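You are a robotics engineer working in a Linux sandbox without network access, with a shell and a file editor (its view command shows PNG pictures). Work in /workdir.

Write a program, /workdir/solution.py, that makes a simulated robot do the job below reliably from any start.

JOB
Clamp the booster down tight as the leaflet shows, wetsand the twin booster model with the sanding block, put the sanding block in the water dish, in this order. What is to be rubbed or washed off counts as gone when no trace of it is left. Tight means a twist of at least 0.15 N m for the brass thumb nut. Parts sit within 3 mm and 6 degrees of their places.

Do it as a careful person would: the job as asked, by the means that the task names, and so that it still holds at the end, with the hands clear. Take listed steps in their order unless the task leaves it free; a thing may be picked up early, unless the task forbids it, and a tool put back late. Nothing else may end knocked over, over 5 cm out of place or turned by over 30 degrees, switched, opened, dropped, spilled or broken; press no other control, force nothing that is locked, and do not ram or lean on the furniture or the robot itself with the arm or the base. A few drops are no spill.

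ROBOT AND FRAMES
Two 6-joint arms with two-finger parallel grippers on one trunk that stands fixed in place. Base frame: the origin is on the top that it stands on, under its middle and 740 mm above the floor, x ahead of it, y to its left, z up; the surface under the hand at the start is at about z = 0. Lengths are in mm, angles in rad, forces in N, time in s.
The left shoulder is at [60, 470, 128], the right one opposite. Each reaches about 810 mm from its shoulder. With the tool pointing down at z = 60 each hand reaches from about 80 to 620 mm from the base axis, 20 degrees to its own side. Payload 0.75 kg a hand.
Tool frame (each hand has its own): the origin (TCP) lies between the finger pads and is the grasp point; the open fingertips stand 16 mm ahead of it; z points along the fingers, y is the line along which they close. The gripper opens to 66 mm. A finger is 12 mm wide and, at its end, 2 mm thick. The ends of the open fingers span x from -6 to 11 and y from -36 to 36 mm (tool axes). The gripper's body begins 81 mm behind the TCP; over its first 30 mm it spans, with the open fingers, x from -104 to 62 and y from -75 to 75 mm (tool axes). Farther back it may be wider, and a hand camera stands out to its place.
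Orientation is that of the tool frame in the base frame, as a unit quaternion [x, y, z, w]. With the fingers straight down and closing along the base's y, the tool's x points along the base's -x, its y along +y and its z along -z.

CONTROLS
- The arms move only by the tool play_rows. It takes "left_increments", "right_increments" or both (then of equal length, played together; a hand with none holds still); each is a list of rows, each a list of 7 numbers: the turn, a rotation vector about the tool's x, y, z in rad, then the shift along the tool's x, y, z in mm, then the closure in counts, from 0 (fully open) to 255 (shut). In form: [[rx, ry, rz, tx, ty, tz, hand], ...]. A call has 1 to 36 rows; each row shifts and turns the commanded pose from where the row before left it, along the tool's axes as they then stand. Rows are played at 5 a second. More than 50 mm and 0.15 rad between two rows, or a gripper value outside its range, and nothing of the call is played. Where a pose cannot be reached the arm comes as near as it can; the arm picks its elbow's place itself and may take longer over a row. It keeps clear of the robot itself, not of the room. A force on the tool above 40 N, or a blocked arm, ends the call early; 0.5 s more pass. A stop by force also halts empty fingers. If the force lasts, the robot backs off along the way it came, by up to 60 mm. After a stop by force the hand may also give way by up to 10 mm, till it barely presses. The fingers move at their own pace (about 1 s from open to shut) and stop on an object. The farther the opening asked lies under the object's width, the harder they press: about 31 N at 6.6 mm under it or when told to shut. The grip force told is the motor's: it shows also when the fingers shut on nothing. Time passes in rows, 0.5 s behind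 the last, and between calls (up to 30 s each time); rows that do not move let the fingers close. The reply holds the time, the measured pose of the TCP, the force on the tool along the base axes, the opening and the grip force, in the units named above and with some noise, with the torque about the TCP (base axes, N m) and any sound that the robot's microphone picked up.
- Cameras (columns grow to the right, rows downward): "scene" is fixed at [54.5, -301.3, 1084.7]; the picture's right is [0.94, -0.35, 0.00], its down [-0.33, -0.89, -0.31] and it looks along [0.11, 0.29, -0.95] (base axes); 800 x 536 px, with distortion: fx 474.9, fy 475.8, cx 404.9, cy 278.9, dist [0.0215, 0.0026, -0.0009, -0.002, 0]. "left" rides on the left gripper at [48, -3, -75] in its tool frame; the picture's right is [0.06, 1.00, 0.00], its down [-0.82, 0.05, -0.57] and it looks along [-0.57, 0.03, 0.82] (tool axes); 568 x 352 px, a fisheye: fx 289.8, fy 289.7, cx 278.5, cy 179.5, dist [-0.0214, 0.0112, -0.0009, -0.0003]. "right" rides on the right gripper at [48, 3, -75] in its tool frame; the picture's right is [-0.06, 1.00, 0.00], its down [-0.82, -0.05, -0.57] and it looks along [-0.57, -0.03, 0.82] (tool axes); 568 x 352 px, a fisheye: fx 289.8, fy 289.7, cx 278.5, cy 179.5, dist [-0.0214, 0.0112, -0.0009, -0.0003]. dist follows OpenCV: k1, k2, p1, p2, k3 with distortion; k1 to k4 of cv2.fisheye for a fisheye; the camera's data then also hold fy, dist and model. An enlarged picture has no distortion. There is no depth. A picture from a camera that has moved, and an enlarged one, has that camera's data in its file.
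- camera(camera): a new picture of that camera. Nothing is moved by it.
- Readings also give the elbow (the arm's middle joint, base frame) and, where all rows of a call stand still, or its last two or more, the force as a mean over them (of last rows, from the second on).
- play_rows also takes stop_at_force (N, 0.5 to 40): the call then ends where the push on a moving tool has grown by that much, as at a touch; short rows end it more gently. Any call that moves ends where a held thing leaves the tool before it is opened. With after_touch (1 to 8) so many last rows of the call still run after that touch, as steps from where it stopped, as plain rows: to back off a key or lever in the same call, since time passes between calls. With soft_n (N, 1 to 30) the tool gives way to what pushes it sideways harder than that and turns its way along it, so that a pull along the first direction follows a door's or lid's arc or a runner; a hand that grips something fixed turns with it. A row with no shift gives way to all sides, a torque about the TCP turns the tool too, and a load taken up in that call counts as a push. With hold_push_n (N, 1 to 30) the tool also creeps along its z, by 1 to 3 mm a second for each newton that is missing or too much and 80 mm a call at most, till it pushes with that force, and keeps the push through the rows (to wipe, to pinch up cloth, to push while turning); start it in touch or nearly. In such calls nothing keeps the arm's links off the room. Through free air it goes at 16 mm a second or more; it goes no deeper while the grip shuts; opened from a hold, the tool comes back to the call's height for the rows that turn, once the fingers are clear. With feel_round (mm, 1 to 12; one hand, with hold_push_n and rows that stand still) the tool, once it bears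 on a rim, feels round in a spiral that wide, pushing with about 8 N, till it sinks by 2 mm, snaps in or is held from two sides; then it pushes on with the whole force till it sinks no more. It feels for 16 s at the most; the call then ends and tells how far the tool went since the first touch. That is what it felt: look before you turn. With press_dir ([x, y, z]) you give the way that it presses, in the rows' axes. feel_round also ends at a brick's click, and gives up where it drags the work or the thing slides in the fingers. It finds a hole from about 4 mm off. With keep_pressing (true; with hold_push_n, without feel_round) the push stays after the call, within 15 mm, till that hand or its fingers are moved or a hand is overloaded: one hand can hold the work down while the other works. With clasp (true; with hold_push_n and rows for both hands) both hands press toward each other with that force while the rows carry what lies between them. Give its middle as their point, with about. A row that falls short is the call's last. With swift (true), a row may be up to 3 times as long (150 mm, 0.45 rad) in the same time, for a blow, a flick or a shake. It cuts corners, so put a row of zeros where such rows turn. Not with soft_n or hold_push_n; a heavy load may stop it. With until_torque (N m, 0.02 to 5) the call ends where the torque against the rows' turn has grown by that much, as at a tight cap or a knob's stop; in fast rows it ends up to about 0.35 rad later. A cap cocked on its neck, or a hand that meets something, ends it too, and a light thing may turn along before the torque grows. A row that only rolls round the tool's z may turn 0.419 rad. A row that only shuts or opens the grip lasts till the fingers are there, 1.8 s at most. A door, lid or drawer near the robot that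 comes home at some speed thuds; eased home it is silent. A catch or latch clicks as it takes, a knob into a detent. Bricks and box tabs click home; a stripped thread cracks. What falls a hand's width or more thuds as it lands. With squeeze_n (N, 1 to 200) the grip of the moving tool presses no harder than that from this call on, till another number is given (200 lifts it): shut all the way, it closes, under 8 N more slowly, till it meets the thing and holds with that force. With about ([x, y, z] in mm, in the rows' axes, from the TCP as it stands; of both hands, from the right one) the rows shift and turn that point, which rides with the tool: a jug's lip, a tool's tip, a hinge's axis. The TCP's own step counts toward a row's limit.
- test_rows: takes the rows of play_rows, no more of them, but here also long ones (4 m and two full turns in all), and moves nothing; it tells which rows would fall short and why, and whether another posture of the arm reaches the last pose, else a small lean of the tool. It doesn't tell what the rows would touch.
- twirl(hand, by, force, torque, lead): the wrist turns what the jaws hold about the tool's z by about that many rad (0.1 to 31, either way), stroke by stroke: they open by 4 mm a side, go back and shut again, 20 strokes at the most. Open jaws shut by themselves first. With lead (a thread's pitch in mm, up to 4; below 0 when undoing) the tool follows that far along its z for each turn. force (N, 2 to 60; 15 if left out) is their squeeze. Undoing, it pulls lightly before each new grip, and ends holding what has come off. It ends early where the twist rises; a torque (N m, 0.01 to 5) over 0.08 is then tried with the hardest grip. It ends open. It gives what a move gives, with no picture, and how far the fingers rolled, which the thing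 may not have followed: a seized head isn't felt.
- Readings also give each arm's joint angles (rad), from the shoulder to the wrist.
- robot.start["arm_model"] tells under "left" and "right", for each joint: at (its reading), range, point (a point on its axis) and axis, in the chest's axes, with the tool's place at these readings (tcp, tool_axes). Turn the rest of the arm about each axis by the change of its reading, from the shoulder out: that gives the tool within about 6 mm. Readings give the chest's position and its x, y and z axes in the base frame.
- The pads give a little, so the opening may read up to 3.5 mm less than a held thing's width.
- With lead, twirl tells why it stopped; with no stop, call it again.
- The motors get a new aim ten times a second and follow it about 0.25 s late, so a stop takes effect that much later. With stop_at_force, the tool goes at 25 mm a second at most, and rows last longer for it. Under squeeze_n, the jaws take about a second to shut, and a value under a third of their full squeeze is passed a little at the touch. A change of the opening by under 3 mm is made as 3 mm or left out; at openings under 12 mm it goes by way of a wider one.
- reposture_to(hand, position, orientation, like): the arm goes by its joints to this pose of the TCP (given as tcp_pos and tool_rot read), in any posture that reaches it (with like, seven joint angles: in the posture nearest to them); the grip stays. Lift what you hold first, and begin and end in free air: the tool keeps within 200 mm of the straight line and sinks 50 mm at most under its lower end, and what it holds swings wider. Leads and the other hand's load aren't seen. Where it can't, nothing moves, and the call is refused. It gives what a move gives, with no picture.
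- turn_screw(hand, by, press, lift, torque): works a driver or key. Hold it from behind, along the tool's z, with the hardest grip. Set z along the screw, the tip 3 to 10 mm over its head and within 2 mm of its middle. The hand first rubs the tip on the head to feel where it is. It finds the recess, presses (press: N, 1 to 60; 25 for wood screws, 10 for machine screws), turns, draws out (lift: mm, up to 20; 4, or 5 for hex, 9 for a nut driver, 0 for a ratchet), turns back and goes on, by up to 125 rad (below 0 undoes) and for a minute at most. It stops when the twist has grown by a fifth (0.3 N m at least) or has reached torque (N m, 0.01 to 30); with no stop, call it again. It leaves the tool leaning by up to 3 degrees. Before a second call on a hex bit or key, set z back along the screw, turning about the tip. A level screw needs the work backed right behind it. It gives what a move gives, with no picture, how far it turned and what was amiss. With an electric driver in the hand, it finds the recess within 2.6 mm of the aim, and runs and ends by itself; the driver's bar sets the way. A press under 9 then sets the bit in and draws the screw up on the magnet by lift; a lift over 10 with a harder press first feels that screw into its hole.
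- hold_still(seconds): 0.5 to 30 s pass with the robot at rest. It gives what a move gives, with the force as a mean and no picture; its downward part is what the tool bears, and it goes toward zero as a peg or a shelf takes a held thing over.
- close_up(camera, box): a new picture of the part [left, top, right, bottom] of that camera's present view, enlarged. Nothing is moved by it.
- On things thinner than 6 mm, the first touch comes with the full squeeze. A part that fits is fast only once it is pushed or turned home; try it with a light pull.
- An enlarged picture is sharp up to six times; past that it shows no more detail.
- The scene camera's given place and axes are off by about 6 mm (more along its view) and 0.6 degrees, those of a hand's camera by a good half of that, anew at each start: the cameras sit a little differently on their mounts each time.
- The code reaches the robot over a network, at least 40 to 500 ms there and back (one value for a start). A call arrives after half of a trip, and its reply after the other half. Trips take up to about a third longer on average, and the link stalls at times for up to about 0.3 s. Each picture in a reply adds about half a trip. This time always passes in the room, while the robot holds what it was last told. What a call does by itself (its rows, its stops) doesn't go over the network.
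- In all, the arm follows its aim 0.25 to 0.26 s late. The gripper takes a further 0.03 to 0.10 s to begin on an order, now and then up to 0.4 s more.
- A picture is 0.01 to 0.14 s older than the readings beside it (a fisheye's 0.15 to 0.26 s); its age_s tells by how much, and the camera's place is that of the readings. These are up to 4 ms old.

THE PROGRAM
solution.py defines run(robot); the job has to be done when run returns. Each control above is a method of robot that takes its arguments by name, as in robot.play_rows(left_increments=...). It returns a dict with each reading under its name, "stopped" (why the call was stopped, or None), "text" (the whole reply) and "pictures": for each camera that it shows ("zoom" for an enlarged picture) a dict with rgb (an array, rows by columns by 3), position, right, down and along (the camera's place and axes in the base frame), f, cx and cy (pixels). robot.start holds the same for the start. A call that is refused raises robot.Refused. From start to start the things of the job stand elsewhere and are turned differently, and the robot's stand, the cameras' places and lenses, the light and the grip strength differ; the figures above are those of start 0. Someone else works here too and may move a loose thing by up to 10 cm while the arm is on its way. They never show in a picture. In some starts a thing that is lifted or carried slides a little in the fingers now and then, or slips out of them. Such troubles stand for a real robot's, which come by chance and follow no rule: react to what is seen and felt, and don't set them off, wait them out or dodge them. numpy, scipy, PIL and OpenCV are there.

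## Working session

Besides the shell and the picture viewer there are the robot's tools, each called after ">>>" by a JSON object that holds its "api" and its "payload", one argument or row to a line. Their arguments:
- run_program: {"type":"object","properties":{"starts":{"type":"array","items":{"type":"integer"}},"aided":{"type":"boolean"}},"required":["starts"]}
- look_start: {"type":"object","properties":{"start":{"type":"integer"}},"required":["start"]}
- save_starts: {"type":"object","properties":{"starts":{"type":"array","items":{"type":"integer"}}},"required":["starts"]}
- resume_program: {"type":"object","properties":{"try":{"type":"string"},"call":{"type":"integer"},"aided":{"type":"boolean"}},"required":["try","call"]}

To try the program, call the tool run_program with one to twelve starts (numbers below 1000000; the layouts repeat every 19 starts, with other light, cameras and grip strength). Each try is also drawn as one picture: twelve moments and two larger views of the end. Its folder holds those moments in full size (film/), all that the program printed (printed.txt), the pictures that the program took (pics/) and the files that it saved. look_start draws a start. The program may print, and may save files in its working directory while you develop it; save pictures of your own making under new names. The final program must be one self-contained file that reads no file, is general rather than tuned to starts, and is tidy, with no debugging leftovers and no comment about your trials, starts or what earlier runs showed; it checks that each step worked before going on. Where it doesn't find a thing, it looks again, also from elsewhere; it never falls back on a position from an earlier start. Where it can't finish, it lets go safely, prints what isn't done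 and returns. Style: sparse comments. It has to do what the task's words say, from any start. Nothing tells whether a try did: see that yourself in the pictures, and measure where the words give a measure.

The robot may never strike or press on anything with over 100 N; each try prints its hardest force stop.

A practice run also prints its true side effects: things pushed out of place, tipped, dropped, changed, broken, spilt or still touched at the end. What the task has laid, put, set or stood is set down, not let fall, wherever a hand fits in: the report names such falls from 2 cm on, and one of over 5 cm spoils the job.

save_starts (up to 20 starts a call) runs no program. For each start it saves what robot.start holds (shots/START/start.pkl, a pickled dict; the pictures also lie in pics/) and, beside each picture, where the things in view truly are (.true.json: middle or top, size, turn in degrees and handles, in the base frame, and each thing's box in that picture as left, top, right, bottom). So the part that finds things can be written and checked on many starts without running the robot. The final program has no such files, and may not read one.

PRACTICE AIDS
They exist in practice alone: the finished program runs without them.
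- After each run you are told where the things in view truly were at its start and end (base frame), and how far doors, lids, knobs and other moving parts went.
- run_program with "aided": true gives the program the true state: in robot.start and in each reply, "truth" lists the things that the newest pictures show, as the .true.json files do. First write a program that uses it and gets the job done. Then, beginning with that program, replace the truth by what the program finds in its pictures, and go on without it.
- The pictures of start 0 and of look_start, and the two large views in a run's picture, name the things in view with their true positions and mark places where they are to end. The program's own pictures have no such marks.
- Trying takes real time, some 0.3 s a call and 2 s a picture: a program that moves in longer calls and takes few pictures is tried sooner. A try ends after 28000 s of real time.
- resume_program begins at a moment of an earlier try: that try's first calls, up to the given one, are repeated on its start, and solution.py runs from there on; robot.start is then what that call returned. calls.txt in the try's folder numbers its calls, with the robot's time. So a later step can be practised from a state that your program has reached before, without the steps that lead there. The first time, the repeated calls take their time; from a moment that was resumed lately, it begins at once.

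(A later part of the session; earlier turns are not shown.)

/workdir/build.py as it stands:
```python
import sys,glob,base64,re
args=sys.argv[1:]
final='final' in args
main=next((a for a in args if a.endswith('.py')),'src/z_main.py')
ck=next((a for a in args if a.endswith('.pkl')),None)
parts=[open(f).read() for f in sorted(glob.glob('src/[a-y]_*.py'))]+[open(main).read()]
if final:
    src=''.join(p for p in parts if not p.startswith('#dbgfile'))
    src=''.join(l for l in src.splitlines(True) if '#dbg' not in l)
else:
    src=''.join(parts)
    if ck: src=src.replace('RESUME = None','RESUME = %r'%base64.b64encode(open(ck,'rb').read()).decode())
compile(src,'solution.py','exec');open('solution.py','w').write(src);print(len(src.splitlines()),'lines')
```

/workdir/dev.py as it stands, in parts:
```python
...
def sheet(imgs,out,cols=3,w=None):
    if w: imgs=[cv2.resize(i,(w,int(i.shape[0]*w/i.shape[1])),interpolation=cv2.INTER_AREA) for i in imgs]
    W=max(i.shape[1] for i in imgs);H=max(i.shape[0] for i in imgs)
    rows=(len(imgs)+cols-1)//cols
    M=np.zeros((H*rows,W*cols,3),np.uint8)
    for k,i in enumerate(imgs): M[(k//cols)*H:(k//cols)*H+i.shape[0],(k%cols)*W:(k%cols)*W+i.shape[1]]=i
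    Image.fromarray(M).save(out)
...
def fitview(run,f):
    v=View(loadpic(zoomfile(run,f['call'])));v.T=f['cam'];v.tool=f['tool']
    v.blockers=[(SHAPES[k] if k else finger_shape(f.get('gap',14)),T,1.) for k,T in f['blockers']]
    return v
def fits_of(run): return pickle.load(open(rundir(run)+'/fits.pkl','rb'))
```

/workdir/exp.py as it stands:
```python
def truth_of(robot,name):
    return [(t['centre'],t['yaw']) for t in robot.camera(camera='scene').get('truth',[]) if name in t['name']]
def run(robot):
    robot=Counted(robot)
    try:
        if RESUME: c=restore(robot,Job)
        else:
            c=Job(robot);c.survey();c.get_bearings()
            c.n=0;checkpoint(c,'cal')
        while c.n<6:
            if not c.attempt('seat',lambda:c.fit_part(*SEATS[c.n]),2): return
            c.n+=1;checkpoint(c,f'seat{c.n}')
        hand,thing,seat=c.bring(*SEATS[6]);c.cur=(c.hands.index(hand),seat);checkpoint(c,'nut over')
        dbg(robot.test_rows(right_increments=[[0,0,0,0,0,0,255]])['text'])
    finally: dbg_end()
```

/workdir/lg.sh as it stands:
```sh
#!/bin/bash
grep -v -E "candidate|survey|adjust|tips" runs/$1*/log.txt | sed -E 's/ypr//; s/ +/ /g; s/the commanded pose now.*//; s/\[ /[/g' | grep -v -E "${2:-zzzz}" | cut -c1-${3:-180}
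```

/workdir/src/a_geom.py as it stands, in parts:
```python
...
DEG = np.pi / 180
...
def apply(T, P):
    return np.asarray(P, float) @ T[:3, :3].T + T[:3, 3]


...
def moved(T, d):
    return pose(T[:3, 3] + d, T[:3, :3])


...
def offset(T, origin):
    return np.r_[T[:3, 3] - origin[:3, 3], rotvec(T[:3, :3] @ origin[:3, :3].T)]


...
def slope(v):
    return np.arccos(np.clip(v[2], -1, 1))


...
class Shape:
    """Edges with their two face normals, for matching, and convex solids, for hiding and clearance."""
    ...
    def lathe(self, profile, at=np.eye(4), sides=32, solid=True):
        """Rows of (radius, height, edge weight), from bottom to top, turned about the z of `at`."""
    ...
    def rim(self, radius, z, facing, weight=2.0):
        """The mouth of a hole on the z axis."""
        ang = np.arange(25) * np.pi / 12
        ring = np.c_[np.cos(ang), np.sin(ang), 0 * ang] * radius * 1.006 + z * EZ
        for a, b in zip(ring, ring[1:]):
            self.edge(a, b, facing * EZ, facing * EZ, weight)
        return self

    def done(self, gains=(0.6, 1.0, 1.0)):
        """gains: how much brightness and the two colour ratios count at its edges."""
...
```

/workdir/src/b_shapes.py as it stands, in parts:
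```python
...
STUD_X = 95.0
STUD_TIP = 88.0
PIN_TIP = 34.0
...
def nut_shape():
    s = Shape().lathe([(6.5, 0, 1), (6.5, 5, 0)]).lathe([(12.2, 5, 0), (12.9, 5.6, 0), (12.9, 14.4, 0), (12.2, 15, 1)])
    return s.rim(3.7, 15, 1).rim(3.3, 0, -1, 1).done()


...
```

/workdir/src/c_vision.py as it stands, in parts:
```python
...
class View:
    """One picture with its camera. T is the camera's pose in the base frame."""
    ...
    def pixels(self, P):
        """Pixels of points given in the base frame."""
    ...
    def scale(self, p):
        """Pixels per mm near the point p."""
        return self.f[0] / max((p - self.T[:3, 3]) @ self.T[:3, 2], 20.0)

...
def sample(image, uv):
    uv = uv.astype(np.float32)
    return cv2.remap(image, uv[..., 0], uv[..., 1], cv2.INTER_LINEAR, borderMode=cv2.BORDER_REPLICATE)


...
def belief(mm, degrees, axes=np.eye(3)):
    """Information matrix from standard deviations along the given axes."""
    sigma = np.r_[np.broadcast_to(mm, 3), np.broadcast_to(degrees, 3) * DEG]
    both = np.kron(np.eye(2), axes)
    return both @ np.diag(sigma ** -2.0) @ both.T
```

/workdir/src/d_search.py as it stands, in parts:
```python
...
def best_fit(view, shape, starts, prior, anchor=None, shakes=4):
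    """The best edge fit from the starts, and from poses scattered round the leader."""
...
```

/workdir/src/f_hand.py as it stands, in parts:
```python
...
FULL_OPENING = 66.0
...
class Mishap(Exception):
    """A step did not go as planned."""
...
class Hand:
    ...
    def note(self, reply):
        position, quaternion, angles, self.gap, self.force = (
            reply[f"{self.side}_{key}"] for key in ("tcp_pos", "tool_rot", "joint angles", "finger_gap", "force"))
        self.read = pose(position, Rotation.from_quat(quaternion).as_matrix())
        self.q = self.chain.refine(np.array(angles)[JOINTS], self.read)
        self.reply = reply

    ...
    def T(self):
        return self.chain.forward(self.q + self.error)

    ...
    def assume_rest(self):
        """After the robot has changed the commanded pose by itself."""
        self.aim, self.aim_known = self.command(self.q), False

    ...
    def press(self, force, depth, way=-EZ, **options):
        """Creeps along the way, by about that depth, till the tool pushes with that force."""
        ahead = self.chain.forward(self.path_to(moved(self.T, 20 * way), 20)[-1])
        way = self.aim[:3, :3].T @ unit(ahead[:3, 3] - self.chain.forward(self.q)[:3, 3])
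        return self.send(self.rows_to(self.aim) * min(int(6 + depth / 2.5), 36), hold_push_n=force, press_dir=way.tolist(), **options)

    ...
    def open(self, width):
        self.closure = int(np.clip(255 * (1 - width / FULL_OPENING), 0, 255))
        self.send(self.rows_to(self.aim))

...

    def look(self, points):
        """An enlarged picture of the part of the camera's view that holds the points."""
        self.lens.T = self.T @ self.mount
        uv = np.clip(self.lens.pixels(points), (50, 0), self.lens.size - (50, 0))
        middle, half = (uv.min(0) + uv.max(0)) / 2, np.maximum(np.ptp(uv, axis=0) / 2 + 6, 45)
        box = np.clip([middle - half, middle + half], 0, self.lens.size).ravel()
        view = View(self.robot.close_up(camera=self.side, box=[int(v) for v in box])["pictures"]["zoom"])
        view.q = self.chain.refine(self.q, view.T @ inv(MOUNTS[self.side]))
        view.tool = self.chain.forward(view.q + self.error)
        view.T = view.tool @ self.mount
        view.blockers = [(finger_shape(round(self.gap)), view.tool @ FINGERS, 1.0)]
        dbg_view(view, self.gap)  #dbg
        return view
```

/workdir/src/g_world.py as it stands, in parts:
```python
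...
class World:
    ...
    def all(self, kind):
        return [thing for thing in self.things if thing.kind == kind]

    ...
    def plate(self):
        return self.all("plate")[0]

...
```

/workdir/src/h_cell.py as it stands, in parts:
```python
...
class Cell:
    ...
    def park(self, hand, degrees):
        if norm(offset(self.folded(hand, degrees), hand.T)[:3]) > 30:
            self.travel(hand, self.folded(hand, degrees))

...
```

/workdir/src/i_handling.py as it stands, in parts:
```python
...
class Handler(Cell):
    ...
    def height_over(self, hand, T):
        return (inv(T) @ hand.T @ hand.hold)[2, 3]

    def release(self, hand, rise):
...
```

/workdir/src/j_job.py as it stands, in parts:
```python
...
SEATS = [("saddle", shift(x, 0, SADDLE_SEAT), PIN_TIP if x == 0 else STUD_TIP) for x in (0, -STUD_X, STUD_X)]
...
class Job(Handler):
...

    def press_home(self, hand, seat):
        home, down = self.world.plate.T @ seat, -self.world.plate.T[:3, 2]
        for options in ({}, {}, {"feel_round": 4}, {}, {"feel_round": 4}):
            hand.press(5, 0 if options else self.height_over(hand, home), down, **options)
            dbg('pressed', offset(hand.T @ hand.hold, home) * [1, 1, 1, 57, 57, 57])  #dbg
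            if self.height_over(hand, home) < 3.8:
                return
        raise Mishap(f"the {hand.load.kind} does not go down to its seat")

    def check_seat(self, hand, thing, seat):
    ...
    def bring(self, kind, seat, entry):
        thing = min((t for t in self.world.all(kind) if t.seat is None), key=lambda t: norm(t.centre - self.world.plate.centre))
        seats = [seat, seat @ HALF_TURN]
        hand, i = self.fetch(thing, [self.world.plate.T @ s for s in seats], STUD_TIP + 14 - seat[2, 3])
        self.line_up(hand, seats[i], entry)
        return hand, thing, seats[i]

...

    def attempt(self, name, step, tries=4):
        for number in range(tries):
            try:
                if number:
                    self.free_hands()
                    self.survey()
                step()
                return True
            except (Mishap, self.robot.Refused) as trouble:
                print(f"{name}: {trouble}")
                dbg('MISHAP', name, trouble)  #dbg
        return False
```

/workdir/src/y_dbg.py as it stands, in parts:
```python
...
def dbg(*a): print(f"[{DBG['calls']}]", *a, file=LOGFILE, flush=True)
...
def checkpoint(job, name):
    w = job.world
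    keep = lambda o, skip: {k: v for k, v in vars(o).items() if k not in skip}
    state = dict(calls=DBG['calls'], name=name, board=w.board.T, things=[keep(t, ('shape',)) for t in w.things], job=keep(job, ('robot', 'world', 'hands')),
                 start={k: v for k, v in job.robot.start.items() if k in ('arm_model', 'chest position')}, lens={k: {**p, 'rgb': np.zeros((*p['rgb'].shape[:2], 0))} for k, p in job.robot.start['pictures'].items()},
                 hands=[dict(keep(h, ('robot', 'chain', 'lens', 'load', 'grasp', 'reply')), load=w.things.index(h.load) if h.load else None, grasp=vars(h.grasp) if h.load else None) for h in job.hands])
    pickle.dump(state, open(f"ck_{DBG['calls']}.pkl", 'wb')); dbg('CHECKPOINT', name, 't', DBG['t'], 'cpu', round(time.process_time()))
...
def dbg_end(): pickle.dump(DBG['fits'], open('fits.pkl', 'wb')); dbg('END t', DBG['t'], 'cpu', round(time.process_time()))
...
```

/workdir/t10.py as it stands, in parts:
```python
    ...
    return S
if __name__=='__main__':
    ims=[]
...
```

View /workdir/v/m.png

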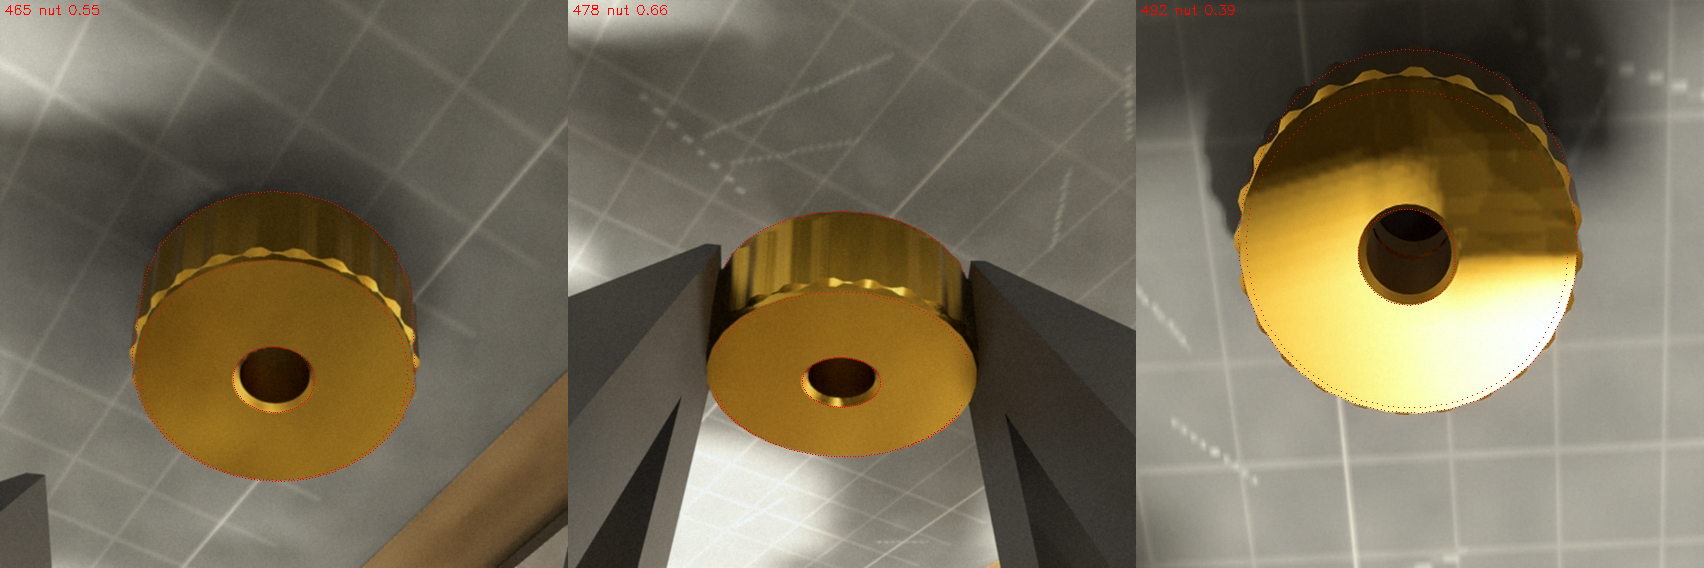

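```bash
cd /workdir && cat > t14.py <<'E'
from dev import *
F=[f for f in fits_of('022') if f['kind']=='nut']
def small(v,k):
    v.rgb=cv2.resize(v.rgb,None,fx=k,fy=k,interpolation=cv2.INTER_AREA);v.f=v.f*k;v.c=(v.c+.5)*k-.5;v.size=np.array(v.rgb.shape[1::-1]);return v
for R,Rt,zt,zb,h in ((12.9,12.2,14.4,5.6,3.7),(13.1,12.5,14.4,5.6,3.8),(13.1,12.5,14.0,5.6,3.8),(13.1,12.7,14.2,5.3,3.8),(13.0,12.4,13.8,6,3.8),(13.2,12.6,14,5.6,3.8)):
    s=Shape().lathe([(6.5,0,1),(6.5,5,0)]).lathe([(Rt,5,0),(R,zb,0),(R,zt,0),(Rt,15,1)]).rim(h,15,1).done();out=''
    for f in F:
        v=fitview('022',f);v=small(v,5/v.scale(f['T'][:3,3]));r=best_fit(v,s,[f['T']],belief(6,2),shakes=8);out+=f" | {r.score:.2f} dz{r.T[2,3]-f['T'][2,3]:.1f} t{slope(r.T[:3,2])/DEG:.1f}"
    print(R,Rt,zt,zb,out)
E
python t14.py
```

```text
12.9 12.2 14.4 5.6  | 0.61 dz0.1 t2.5 | 0.69 dz0.2 t1.9 | 0.76 dz0.0 t1.0 | 0.75 dz0.1 t0.7 | 0.50 dz0.9 t3.0
13.1 12.5 14.4 5.6  | 0.64 dz-1.1 t1.6 | 0.72 dz-0.9 t1.4 | 0.79 dz-0.6 t0.6 | 0.77 dz-0.6 t0.9 | 0.53 dz0.5 t0.1
13.1 12.5 14.0 5.6  | 0.66 dz-0.7 t1.6 | 0.71 dz-0.6 t1.4 | 0.78 dz-0.5 t0.4 | 0.75 dz-0.5 t0.9 | 0.59 dz0.9 t0.8
13.1 12.7 14.2 5.3  | 0.66 dz-1.6 t1.4 | 0.72 dz-1.2 t0.8 | 0.80 dz-1.1 t0.4 | 0.77 dz-1.2 t1.0 | 0.66 dz0.0 t0.2
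13.0 12.4 13.8 6  | 0.66 dz0.8 t0.9 | 0.72 dz0.7 t0.9 | 0.78 dz0.2 t0.4 | 0.76 dz0.2 t1.1 | 0.60 dz2.0 t1.0
13.2 12.6 14 5.6  | 0.66 dz-1.3 t1.5 | 0.72 dz-1.1 t1.3 | 0.79 dz-0.8 t0.4 | 0.76 dz-0.8 t0.9 | 0.59 dz0.1 t0.7
```

```bash
cd /workdir && python - <<'E'
p='/workdir/src/b_shapes.py';s=open(p).read()
s=s.replace("[(12.2, 5, 0), (12.9, 5.6, 0), (12.9, 14.4, 0), (12.2, 15, 1)]","[(12.8, 5, 0), (13.15, 5.3, 0), (13.15, 14.2, 0), (12.8, 15, 1)]").replace("s.rim(3.7, 15, 1)","s.rim(3.8, 15, 1)")
open(p,'w').write(s)
p='/workdir/src/f_hand.py';s=open(p).read()
s=s.replace("np.maximum(np.ptp(uv, axis=0) / 2 + 6, 45)","np.maximum(np.ptp(uv, axis=0) / 2 + 6, 120)")
open(p,'w').write(s)
p='/workdir/exp.py';s=open(p).read()
s=s[:s.index("        hand,thing,seat=c.bring")]+'''        if not hasattr(c,'cur'):
            hand,thing,seat=c.bring(*SEATS[6]);c.cur=(c.hands.index(hand),seat);checkpoint(c,'nut over')
        hand,seat=c.hands[c.cur[0]],c.cur[1];home=c.world.plate.T@seat
        dbg(robot.test_rows(right_increments=[[0,0,0,0,0,0,255]])['text'])
        hand.press(4,6);dbg('pressed',offset(hand.T@hand.hold,home)[:3],truth_of(robot,'nut'))
        checkpoint(c,'nut on')
        for k in range(5):
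            hand.note(robot.twirl(hand=hand.side,by=6.3 if k<2 else 12.6,force=15,lead=1.0))
            dbg('twirl',offset(hand.T@hand.hold,home)[:3],hand.force,hand.gap,hand.reply['t'],[l for l in hand.reply['text'].split('\\n') if not l.startswith(('t:','left_','right_','chest'))],truth_of(robot,'nut'))
    finally: dbg_end()
'''
open(p,'w').write(s)
E
python build.py exp.py runs/022_start1/ck_455.pkl
```

```text
1576 lines
```

>>> {"api": "resume_program", "payload": {
  "try": "022_start1",
  "call": 455,
  "aided": true
}}

```text
start 1: the program ran to its end; ended at 1125 s after 74 calls; force stops 0; side effects: none; picture: runs/023_start1/film.png
truly, at the start (base frame, mm): cradle plate middle [275.0, -152.0, 51.0], turned 1.0 degrees; twin booster model middle [425.0, 200.0, 24.0], turned -90.0 degrees; blue saddle middle [242.0, 98.0, 19.0], turned -47.0 degrees; blue saddle middle [265.0, 174.0, 19.0], turned -89.0 degrees; blue saddle middle [272.0, 239.0, 19.0], turned -153.0 degrees; orange clamp bar middle [155.0, 215.0, 11.0], turned -32.0 degrees; orange clamp bar middle [243.0, 351.0, 15.0], turned 36.0 degrees; brass thumb nut middle [487.0, 4.0, 16.0], turned -114.0 degrees; brass thumb nut middle [425.0, -386.0, 16.0], turned -151.0 degrees; sanding block middle [120.0, -261.0, 12.0], turned 139.0 degrees; wet dish top [260.0, -376.0, 13.0], turned -22.0 degrees; sanding board middle [360.0, -50.0, 4.0], turned -90.0 degrees; water dish middle [260.0, -376.0, 24.0], turned -22.0 degrees; cradle leaflet middle [635.0, -50.0, 133.0], turned -90.0 degrees
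truly, at the end (base frame, mm): cradle plate middle [274.0, -154.0, 51.0], turned 1.0 degrees; twin booster model middle [273.0, -155.0, 52.0], turned -179.0 degrees; blue saddle middle [274.0, -155.0, 33.0], turned -179.0 degrees; blue saddle middle [180.0, -156.0, 32.0], turned -179.0 degrees; blue saddle middle [368.0, -153.0, 34.0], turned -179.0 degrees; orange clamp bar middle [180.0, -156.0, 67.0], turned 0.0 degrees; orange clamp bar middle [368.0, -153.0, 70.0], turned 1.0 degrees; brass thumb nut middle [179.0, -155.0, 86.0], turned -20.0 degrees; brass thumb nut middle [425.0, -386.0, 16.0], turned -151.0 degrees; sanding block middle [120.0, -261.0, 12.0], turned 139.0 degrees; wet dish top [260.0, -376.0, 13.0], turned -22.0 degrees; folded blue t-shirt middle [387.0, 540.0, 31.0], turned -89.0 degrees; folded blue t-shirt middle [397.0, 544.0, 10.0], turned -91.0 degrees; sanding board middle [360.0, -50.0, 4.0], turned -90.0 degrees; water dish middle [260.0, -376.0, 24.0], turned -22.0 degrees
```

```bash
cd /workdir && ./lg.sh 023 "opened|resynced|rose" 620 | tail -24
```

```text
[484] set down, above by 1.6022680886618517
[488] direct nut right 0 0.0
[496] fit nut 0.65/0.81 [445.4 -68.6 12.5] [1. -0.1 0.7] moved [1.5 -5.5 2.9]
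[498] fit nut 0.67/0.80 [445.3 -68.7 11.9] [1.6 -0. 0.3] moved [-0.2 -0.9 2.4]
[501] settle 1 [-0. 0.5 0.9 0. 0.1 -0. ]
[502] r {'stop_at_force': 12} at [446.1 -66.4 33.1] f [1.1, 0.4, 2.9] gap 42.1 
[505] shut 24.7 32.2 [0.4 0.2 -0.4]
[508] fit nut 0.78/0.58 hold [-0.1 0. -2.1 -0. -1.2 -0.1]
[512] fit nut 0.67/0.58 hold [0. 0. -2.1 -0.1 -0.5 0. ]
[512] fit plate 0.89/0.18 [277.2 -154.2 6.5] [0.7 -0.4 -0.1] moved [1.5 1.5 -4.5]
[514] fit nut 0.68/0.59 hold [-0. 0. -2.1 -0.1 -0.8 -0.1]
[514] fit plate 0.81/0.19 [276.9 -154.2 6.5] [0.7 -0.4 -0.1] moved [-0.2 0.1 -0. ]
[516] settle 1 [0.3 -0.1 -0.5 0. 0.1 -0.3]
[516] CHECKPOINT nut over t 887.5 cpu 7
[517] every row is in reach
[518] r {'hold_push_n': 4} at [181.3 -154.9 114.1] f [-0.1, -1.1, 5.1] gap 24.7 
[519] pressed [-0. 0.2 19. ] [([180.0, -155.0, 99.0], -109.0), ([425.0, -386.0, 16.0], -151.0)]
[519] CHECKPOINT nut on t 889.7 cpu 7
[521] twirl [-0.2 1.5 20.4] [-1.3, -1.2, 0.3] 66.0 946.0 ['fingers rolled: 6.301', 'strokes: 4'] [([180.0, -156.0, 92.0], -103.0), ([425.0, -386.0, 16.0], -151.0)]
[523] twirl [-0.1 0.2 17.1] [0.4, 1.7, -1.3] 58.8 982.0 ['fingers rolled: 6.301', 'strokes: 4'] [([180.0, -156.0, 91.0], -103.0), ([425.0, -386.0, 16.0], -151.0)]
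[525] twirl [-0.1 -0.7 15.1] [-0.2, -1.0, -0.7] 38.7 1036.5 ['fingers rolled: 12.601', 'strokes: 6'] [([180.0, -156.0, 89.0], -104.0), ([425.0, -386.0, 16.0], -151.0)]
[527] twirl [-0.3 -0. 14. ] [0.2, -0.6, -0.1] 38.7 1088.8 ['fingers rolled: 12.601', 'strokes: 6'] [([180.0, -156.0, 87.0], -105.0), ([425.0, -386.0, 16.0], -151.0)]
[529] twirl [-1.6 -0.1 12.9] [-0.5, 0.8, 0.2] 38.5 1124.6 ['fingers rolled: 4.922', 'strokes: 5', 'stopped: it turns too hard, or the strokes slip, at about 0.37 N m'] [([179.0, -155.0, 86.0], -20.0), ([425.0, -386.0, 16.0], -151.0)]
[529] END t 1124.6 cpu 8
```

```bash
cd /workdir && python - <<'E'
p='/workdir/src/b_shapes.py';s=open(p).read()
s=s.replace("[(6.5, 0, 1), (6.5, 5, 0)]","[(6.5, 0, 1), (6.5, 6, 0)]").replace("[(12.8, 5, 0), (13.15, 5.3, 0), (13.15, 14.2, 0), (12.8, 15, 1)]","[(12.9, 6, 0), (13.25, 6.3, 0), (13.25, 15.2, 0), (12.9, 16, 1)]").replace("s.rim(3.8, 15, 1)","s.rim(3.8, 16, 1)")
s=s.replace("STUD_TIP = 88.0","STUD_TIP = 86.0")
open(p,'w').write(s)
p='/workdir/src/f_hand.py';s=open(p).read()
s=s.replace('''    def look(self''','''    def twirl(self, angle, **options):
        """Turns a nut with a pitch of 1 mm. Tells whether the twist has stopped it."""
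        self.note(self.robot.twirl(hand=self.side, by=angle, lead=float(np.sign(angle)), **options))
        self.closure = int(255 * (1 - min(self.gap / FULL_OPENING, 1)))
        self.assume_rest()
        dbg('twirl', self.T[:3, 3], self.gap, self.reply['t'], {k: v for k, v in self.reply.items() if not k.startswith(('left', 'right', 'chest', 'text', 'truth', 'pictures'))})  #dbg
        return bool(self.reply["stopped"])

    def look(self''')
open(p,'w').write(s)
p='/workdir/src/j_job.py';s=open(p).read()
s=s.replace('''    def press_home(self, hand, seat):
''','''    def press_home(self, hand, seat, within=3.8):
''').replace("self.height_over(hand, home) < 3.8","self.height_over(hand, home) < within")
s=s.replace('''    def attempt(''','''    def fit_nut(self, kind, seat, entry):
        hand, thing, seat = self.bring(kind, seat, entry)
        self.press_home(hand, seat, 11)
        for _ in range(3):
            if hand.twirl(25, force=18, torque=0.3):
                break
        else:
            raise Mishap("the nut does not get tight")
        self.release(hand, 45)
        self.check_seat(hand, thing, seat)

    def attempt(''')
open(p,'w').write(s)
p='/workdir/exp.py';s=open(p).read()
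s=s[:s.index("        if not hasattr(c,'cur')")]+'''        while c.n<8:
            if not c.attempt('seat',lambda:c.fit_nut(*SEATS[c.n]),2): return
            c.n+=1;checkpoint(c,f'seat{c.n}')
        for h in c.hands: c.park(h,0)
        dbg(robot.camera(camera='scene')['truth'])
        snap(c,'before');checkpoint(c,'parked')
    finally: dbg_end()
def snap(c,name):
    whole=View(c.robot.start['pictures']['scene']);whole.T=moved(whole.T,c.scene_shift);b=c.world.all('booster')[0];views=[]
    for x in (-45,45):
        uv=whole.pixels(apply(b.T,[(x,0,30)]))[0];half=whole.size/12
        v=View(c.robot.close_up(camera='scene',box=np.r_[uv-half,uv+half].astype(int).tolist())['pictures']['zoom']);v.T=moved(v.T,c.scene_shift);views.append(v)
    pickle.dump((views,b.T) and ([dict(rgb=v.rgb,T=v.T,f=v.f,c=v.c) for v in views],b.T),open(f'snap_{name}.pkl','wb'))
'''
open(p,'w').write(s)
E
python build.py exp.py runs/022_start1/ck_455.pkl
```

```text
1598 lines
```

>>> {"api": "resume_program", "payload": {
  "try": "022_start1",
  "call": 455,
  "aided": true
}}

```text
start 1: the program ran to its end; ended at 1375 s after 114 calls; force stops 0; side effects: none; picture: runs/024_start1/film.png
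truly, at the start (base frame, mm): cradle plate middle [275.0, -152.0, 51.0], turned 1.0 degrees; twin booster model middle [425.0, 200.0, 24.0], turned -90.0 degrees; blue saddle middle [242.0, 98.0, 19.0], turned -47.0 degrees; blue saddle middle [265.0, 174.0, 19.0], turned -89.0 degrees; blue saddle middle [272.0, 239.0, 19.0], turned -153.0 degrees; orange clamp bar middle [155.0, 215.0, 11.0], turned -32.0 degrees; orange clamp bar middle [243.0, 351.0, 15.0], turned 36.0 degrees; brass thumb nut middle [487.0, 4.0, 16.0], turned -114.0 degrees; brass thumb nut middle [425.0, -386.0, 16.0], turned -151.0 degrees; sanding block middle [120.0, -261.0, 12.0], turned 139.0 degrees; wet dish top [260.0, -376.0, 13.0], turned -22.0 degrees; sanding board middle [360.0, -50.0, 4.0], turned -90.0 degrees; water dish middle [260.0, -376.0, 24.0], turned -22.0 degrees; cradle leaflet middle [635.0, -50.0, 133.0], turned -90.0 degrees
truly, at the end (base frame, mm): cradle plate middle [274.0, -155.0, 51.0], turned 2.0 degrees; twin booster model middle [274.0, -156.0, 52.0], turned -178.0 degrees; blue saddle middle [275.0, -156.0, 33.0], turned -178.0 degrees; blue saddle middle [181.0, -158.0, 32.0], turned -178.0 degrees; blue saddle middle [369.0, -153.0, 34.0], turned -178.0 degrees; orange clamp bar middle [181.0, -158.0, 68.0], turned 1.0 degrees; orange clamp bar middle [369.0, -153.0, 70.0], turned 2.0 degrees; brass thumb nut middle [180.0, -158.0, 86.0], turned 167.0 degrees; brass thumb nut middle [368.0, -152.0, 88.0], turned 102.0 degrees; sanding block middle [120.0, -261.0, 12.0], turned 139.0 degrees; wet dish top [260.0, -376.0, 13.0], turned -22.0 degrees; water dish middle [260.0, -376.0, 24.0], turned -22.0 degrees; folded blue t-shirt middle [387.0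, 540.0, 31.0], turned -89.0 degrees; folded blue t-shirt middle [397.0, 544.0, 10.0], turned -91.0 degrees
```

```bash
cd /workdir && ./lg.sh 024 "settle|shut|stop_at|hold \[|fit plate|CHECKP|\{'name" 260 | tail -42; grep "{'name" runs/024*/log.txt | cut -c1-900
cat > snap.py <<'E'
from dev import *
def snap(path,k=6):
    ds,T=pickle.load(open(path,'rb'));xs=np.arange(-115,115,1/k);ys=np.arange(45,-45,-1/k)
    X,Y=np.meshgrid(xs,ys);Z=15+np.sqrt(np.maximum(225-(np.abs(Y)-22.5)**2,0));P=apply(T,np.stack([X,Y,Z],-1));out=np.zeros(P.shape,np.uint8)
    for d,side in zip(ds,(X<0,X>=0)):
        v=View(dict(rgb=d['rgb'],position=d['T'][:3,3],right=d['T'][:3,0],down=d['T'][:3,1],along=d['T'][:3,2],f=d['f'][0],fy=d['f'][1],cx=d['c'][0],cy=d['c'][1]));out[side]=sample(v.rgb,v.pixels(P))[side]
    return out
if __name__=='__main__':
    ims=[]
    for p in sys.argv[1:]:
        im=snap(p);hi=np.percentile(im,97);im=np.clip((im-hi*.62)/(hi*.42)*255,0,255).astype(np.uint8);cv2.putText(im,os.path.basename(p),(5,20),0,.7,(255,0,0),2)
        for x in range(-100,101,20): cv2.putText(im,str(x),(int((x+115)*6),535),0,.45,(255,0,0),1)
        ims.append(im)
    sheet(ims,'v/m.png',1 if len(ims)<3 else 2,1380 if len(ims)<3 else 900)
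E
python snap.py runs/024*/snap_before.pkl
```

```text
[455] via nut left -20 [440. -60. 8.] [0. 0. 0.]
[463] fit nut 0.70/0.78 [488.7 6.4 9.6] [-2.2 -0.7 0.2] moved [-3.7 1.2 1.7]
[465] fit nut 0.71/0.78 [488.5 6. 9.2] [-3.5 0.1 -0.5] moved [-0.1 -0.4 -0.3]
[479] l {'hold_push_n': 3} at [439.4 -57. 28.9] f [-2.4, 3.6, 3.9] gap 24.7 
[479] set down, above by -0.03742266864369981
[480] opened [0.4 -0.4 -0.4]
[481] resynced [0.9 0.8 -1.4]
[482] rose [1.9 -0.1 1.9]
[483] rose [1.5 -0.1 -2.7]
[483] direct nut right 0 0.0
[491] fit nut 0.65/0.81 [442.2 -65.1 10.5] [3.8 0.1 0.5] moved [1.1 -4.9 2.6]
[493] fit nut 0.69/0.80 [442.2 -64.9 9.8] [2.9 0.2 0.6] moved [-0.1 -0.1 0.3]
[517] r {'hold_push_n': 5} at [181. -155.3 106.9] f [-0.3, -0.8, 12.0] gap 24.7 
[517] pressed [-0.3 -0.1 10.2 -0.2 -0.1 -0.3]
[518] twirl [180.5 -156.3 105.7] 38.7 951.3 {'stopped': None, 't': 951.3, 'fingers rolled': 9.25, 'strokes': 8}
[519] twirl [180.9 -156.7 104.6] 38.7 1012.5 {'stopped': None, 't': 1012.5, 'fingers rolled': 15.708, 'strokes': 6}
[520] twirl [180.6 -156.9 104. ] 38.5 1082.2 {'stopped': 'the twist at the wrist rose to the torque asked for', 't': 1082.2, 'fingers rolled': 13.456, 'strokes': 7}
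[521] opened [0.1 0.1 0. ]
[522] resynced [0. 0.1 0. ]
[523] rose [-0.8 -0.5 0.2]
[524] rose [-0.7 0.3 1.4]
[525] fit nut 0.74/0.81 seat [-1. -3. 5.3 0.5 -0.5 -0.1]
[525] direct nut right 0 0.0
[530] fit nut 0.76/0.81 [425.4 -388.3 10. ] [5.7 -0. 0.3] moved [-3.3 2.9 1.9]
[532] fit nut 0.78/0.80 [425.6 -388. 9.9] [5.6 0. 0.8] moved [0.2 0.2 0.4]
[555] r {'hold_push_n': 5} at [368.3 -154.3 108.2] f [-0.5, -1.0, 2.2] gap 24.7 
[555] pressed [0.3 -0. 5. 0. -0.2 -0.2]
[556] twirl [368.2 -154.2 108.9] 39.3 1197.5 {'stopped': None, 't': 1197.5, 'fingers rolled': 10.664, 'strokes': 9}
[557] twirl [368.2 -155.4 106.5] 65.8 1272.3 {'stopped': None, 't': 1272.3, 'fingers rolled': 15.882, 'strokes': 6}
[558] twirl [362. -159.2 105.8] 66.0 1363.5 {'stopped': 'the twist at the wrist rose to the torque asked for', 't': 1363.5, 'fingers rolled': 13.806, 'strokes': 7}
[559] opened [-0.3 0.3 0. ]
[560] resynced [-0.1 0.1 -0. ]
[561] rose [-0.4 -0.2 -2.8]
[562] rose [-0.5 0.5 -0.5]
[563] fit nut 0.76/0.80 seat [0.9 0.2 0.1 0.6 0.3 0.1]
[569] END t 1374.4 cpu 11
[567] [{'name': 'cradle plate', 'centre': [274.0, -155.0, 51.0], 'size': [260.0, 110.0, 88.0], 'yaw': 2.0, 'tilt': 1, 'foot_top_z': [5.0, 96.0]}, {'name': 'twin booster model', 'centre': [274.0, -156.0, 52.0], 'size': [222.0, 75.0, 33.0], 'yaw': -178.0, 'tilt': 1, 'foot_top_z': [34.0, 69.0]}, {'name': 'blue saddle', 'centre': [275.0, -156.0, 33.0], 'size': [14.0, 84.0, 21.0], 'yaw': -178.0, 'tilt': 1, 'foot_top_z': [23.0, 44.0]}, {'name': 'blue saddle', 'centre': [181.0, -158.0, 32.0], 'size': [14.0, 84.0, 21.0], 'yaw': -178.0, 'tilt': 1, 'foot_top_z': [22.0, 43.0]}, {'name': 'blue saddle', 'centre': [369.0, -153.0, 34.0], 'size': [14.0, 84.0, 21.0], 'yaw': -178.0, 'tilt': 1, 'foot_top_z': [24.0, 45.0]}, {'name': 'orange clamp bar',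 'centre': [181.0, -158.0, 68.0], 'size': [14.0, 84.0, 22.0], 'yaw': 1.0, 'tilt': 1, 'foot_top_z': [56.0, 79.0]}, {'name': 'orange clamp bar', 'centre': [369.
```

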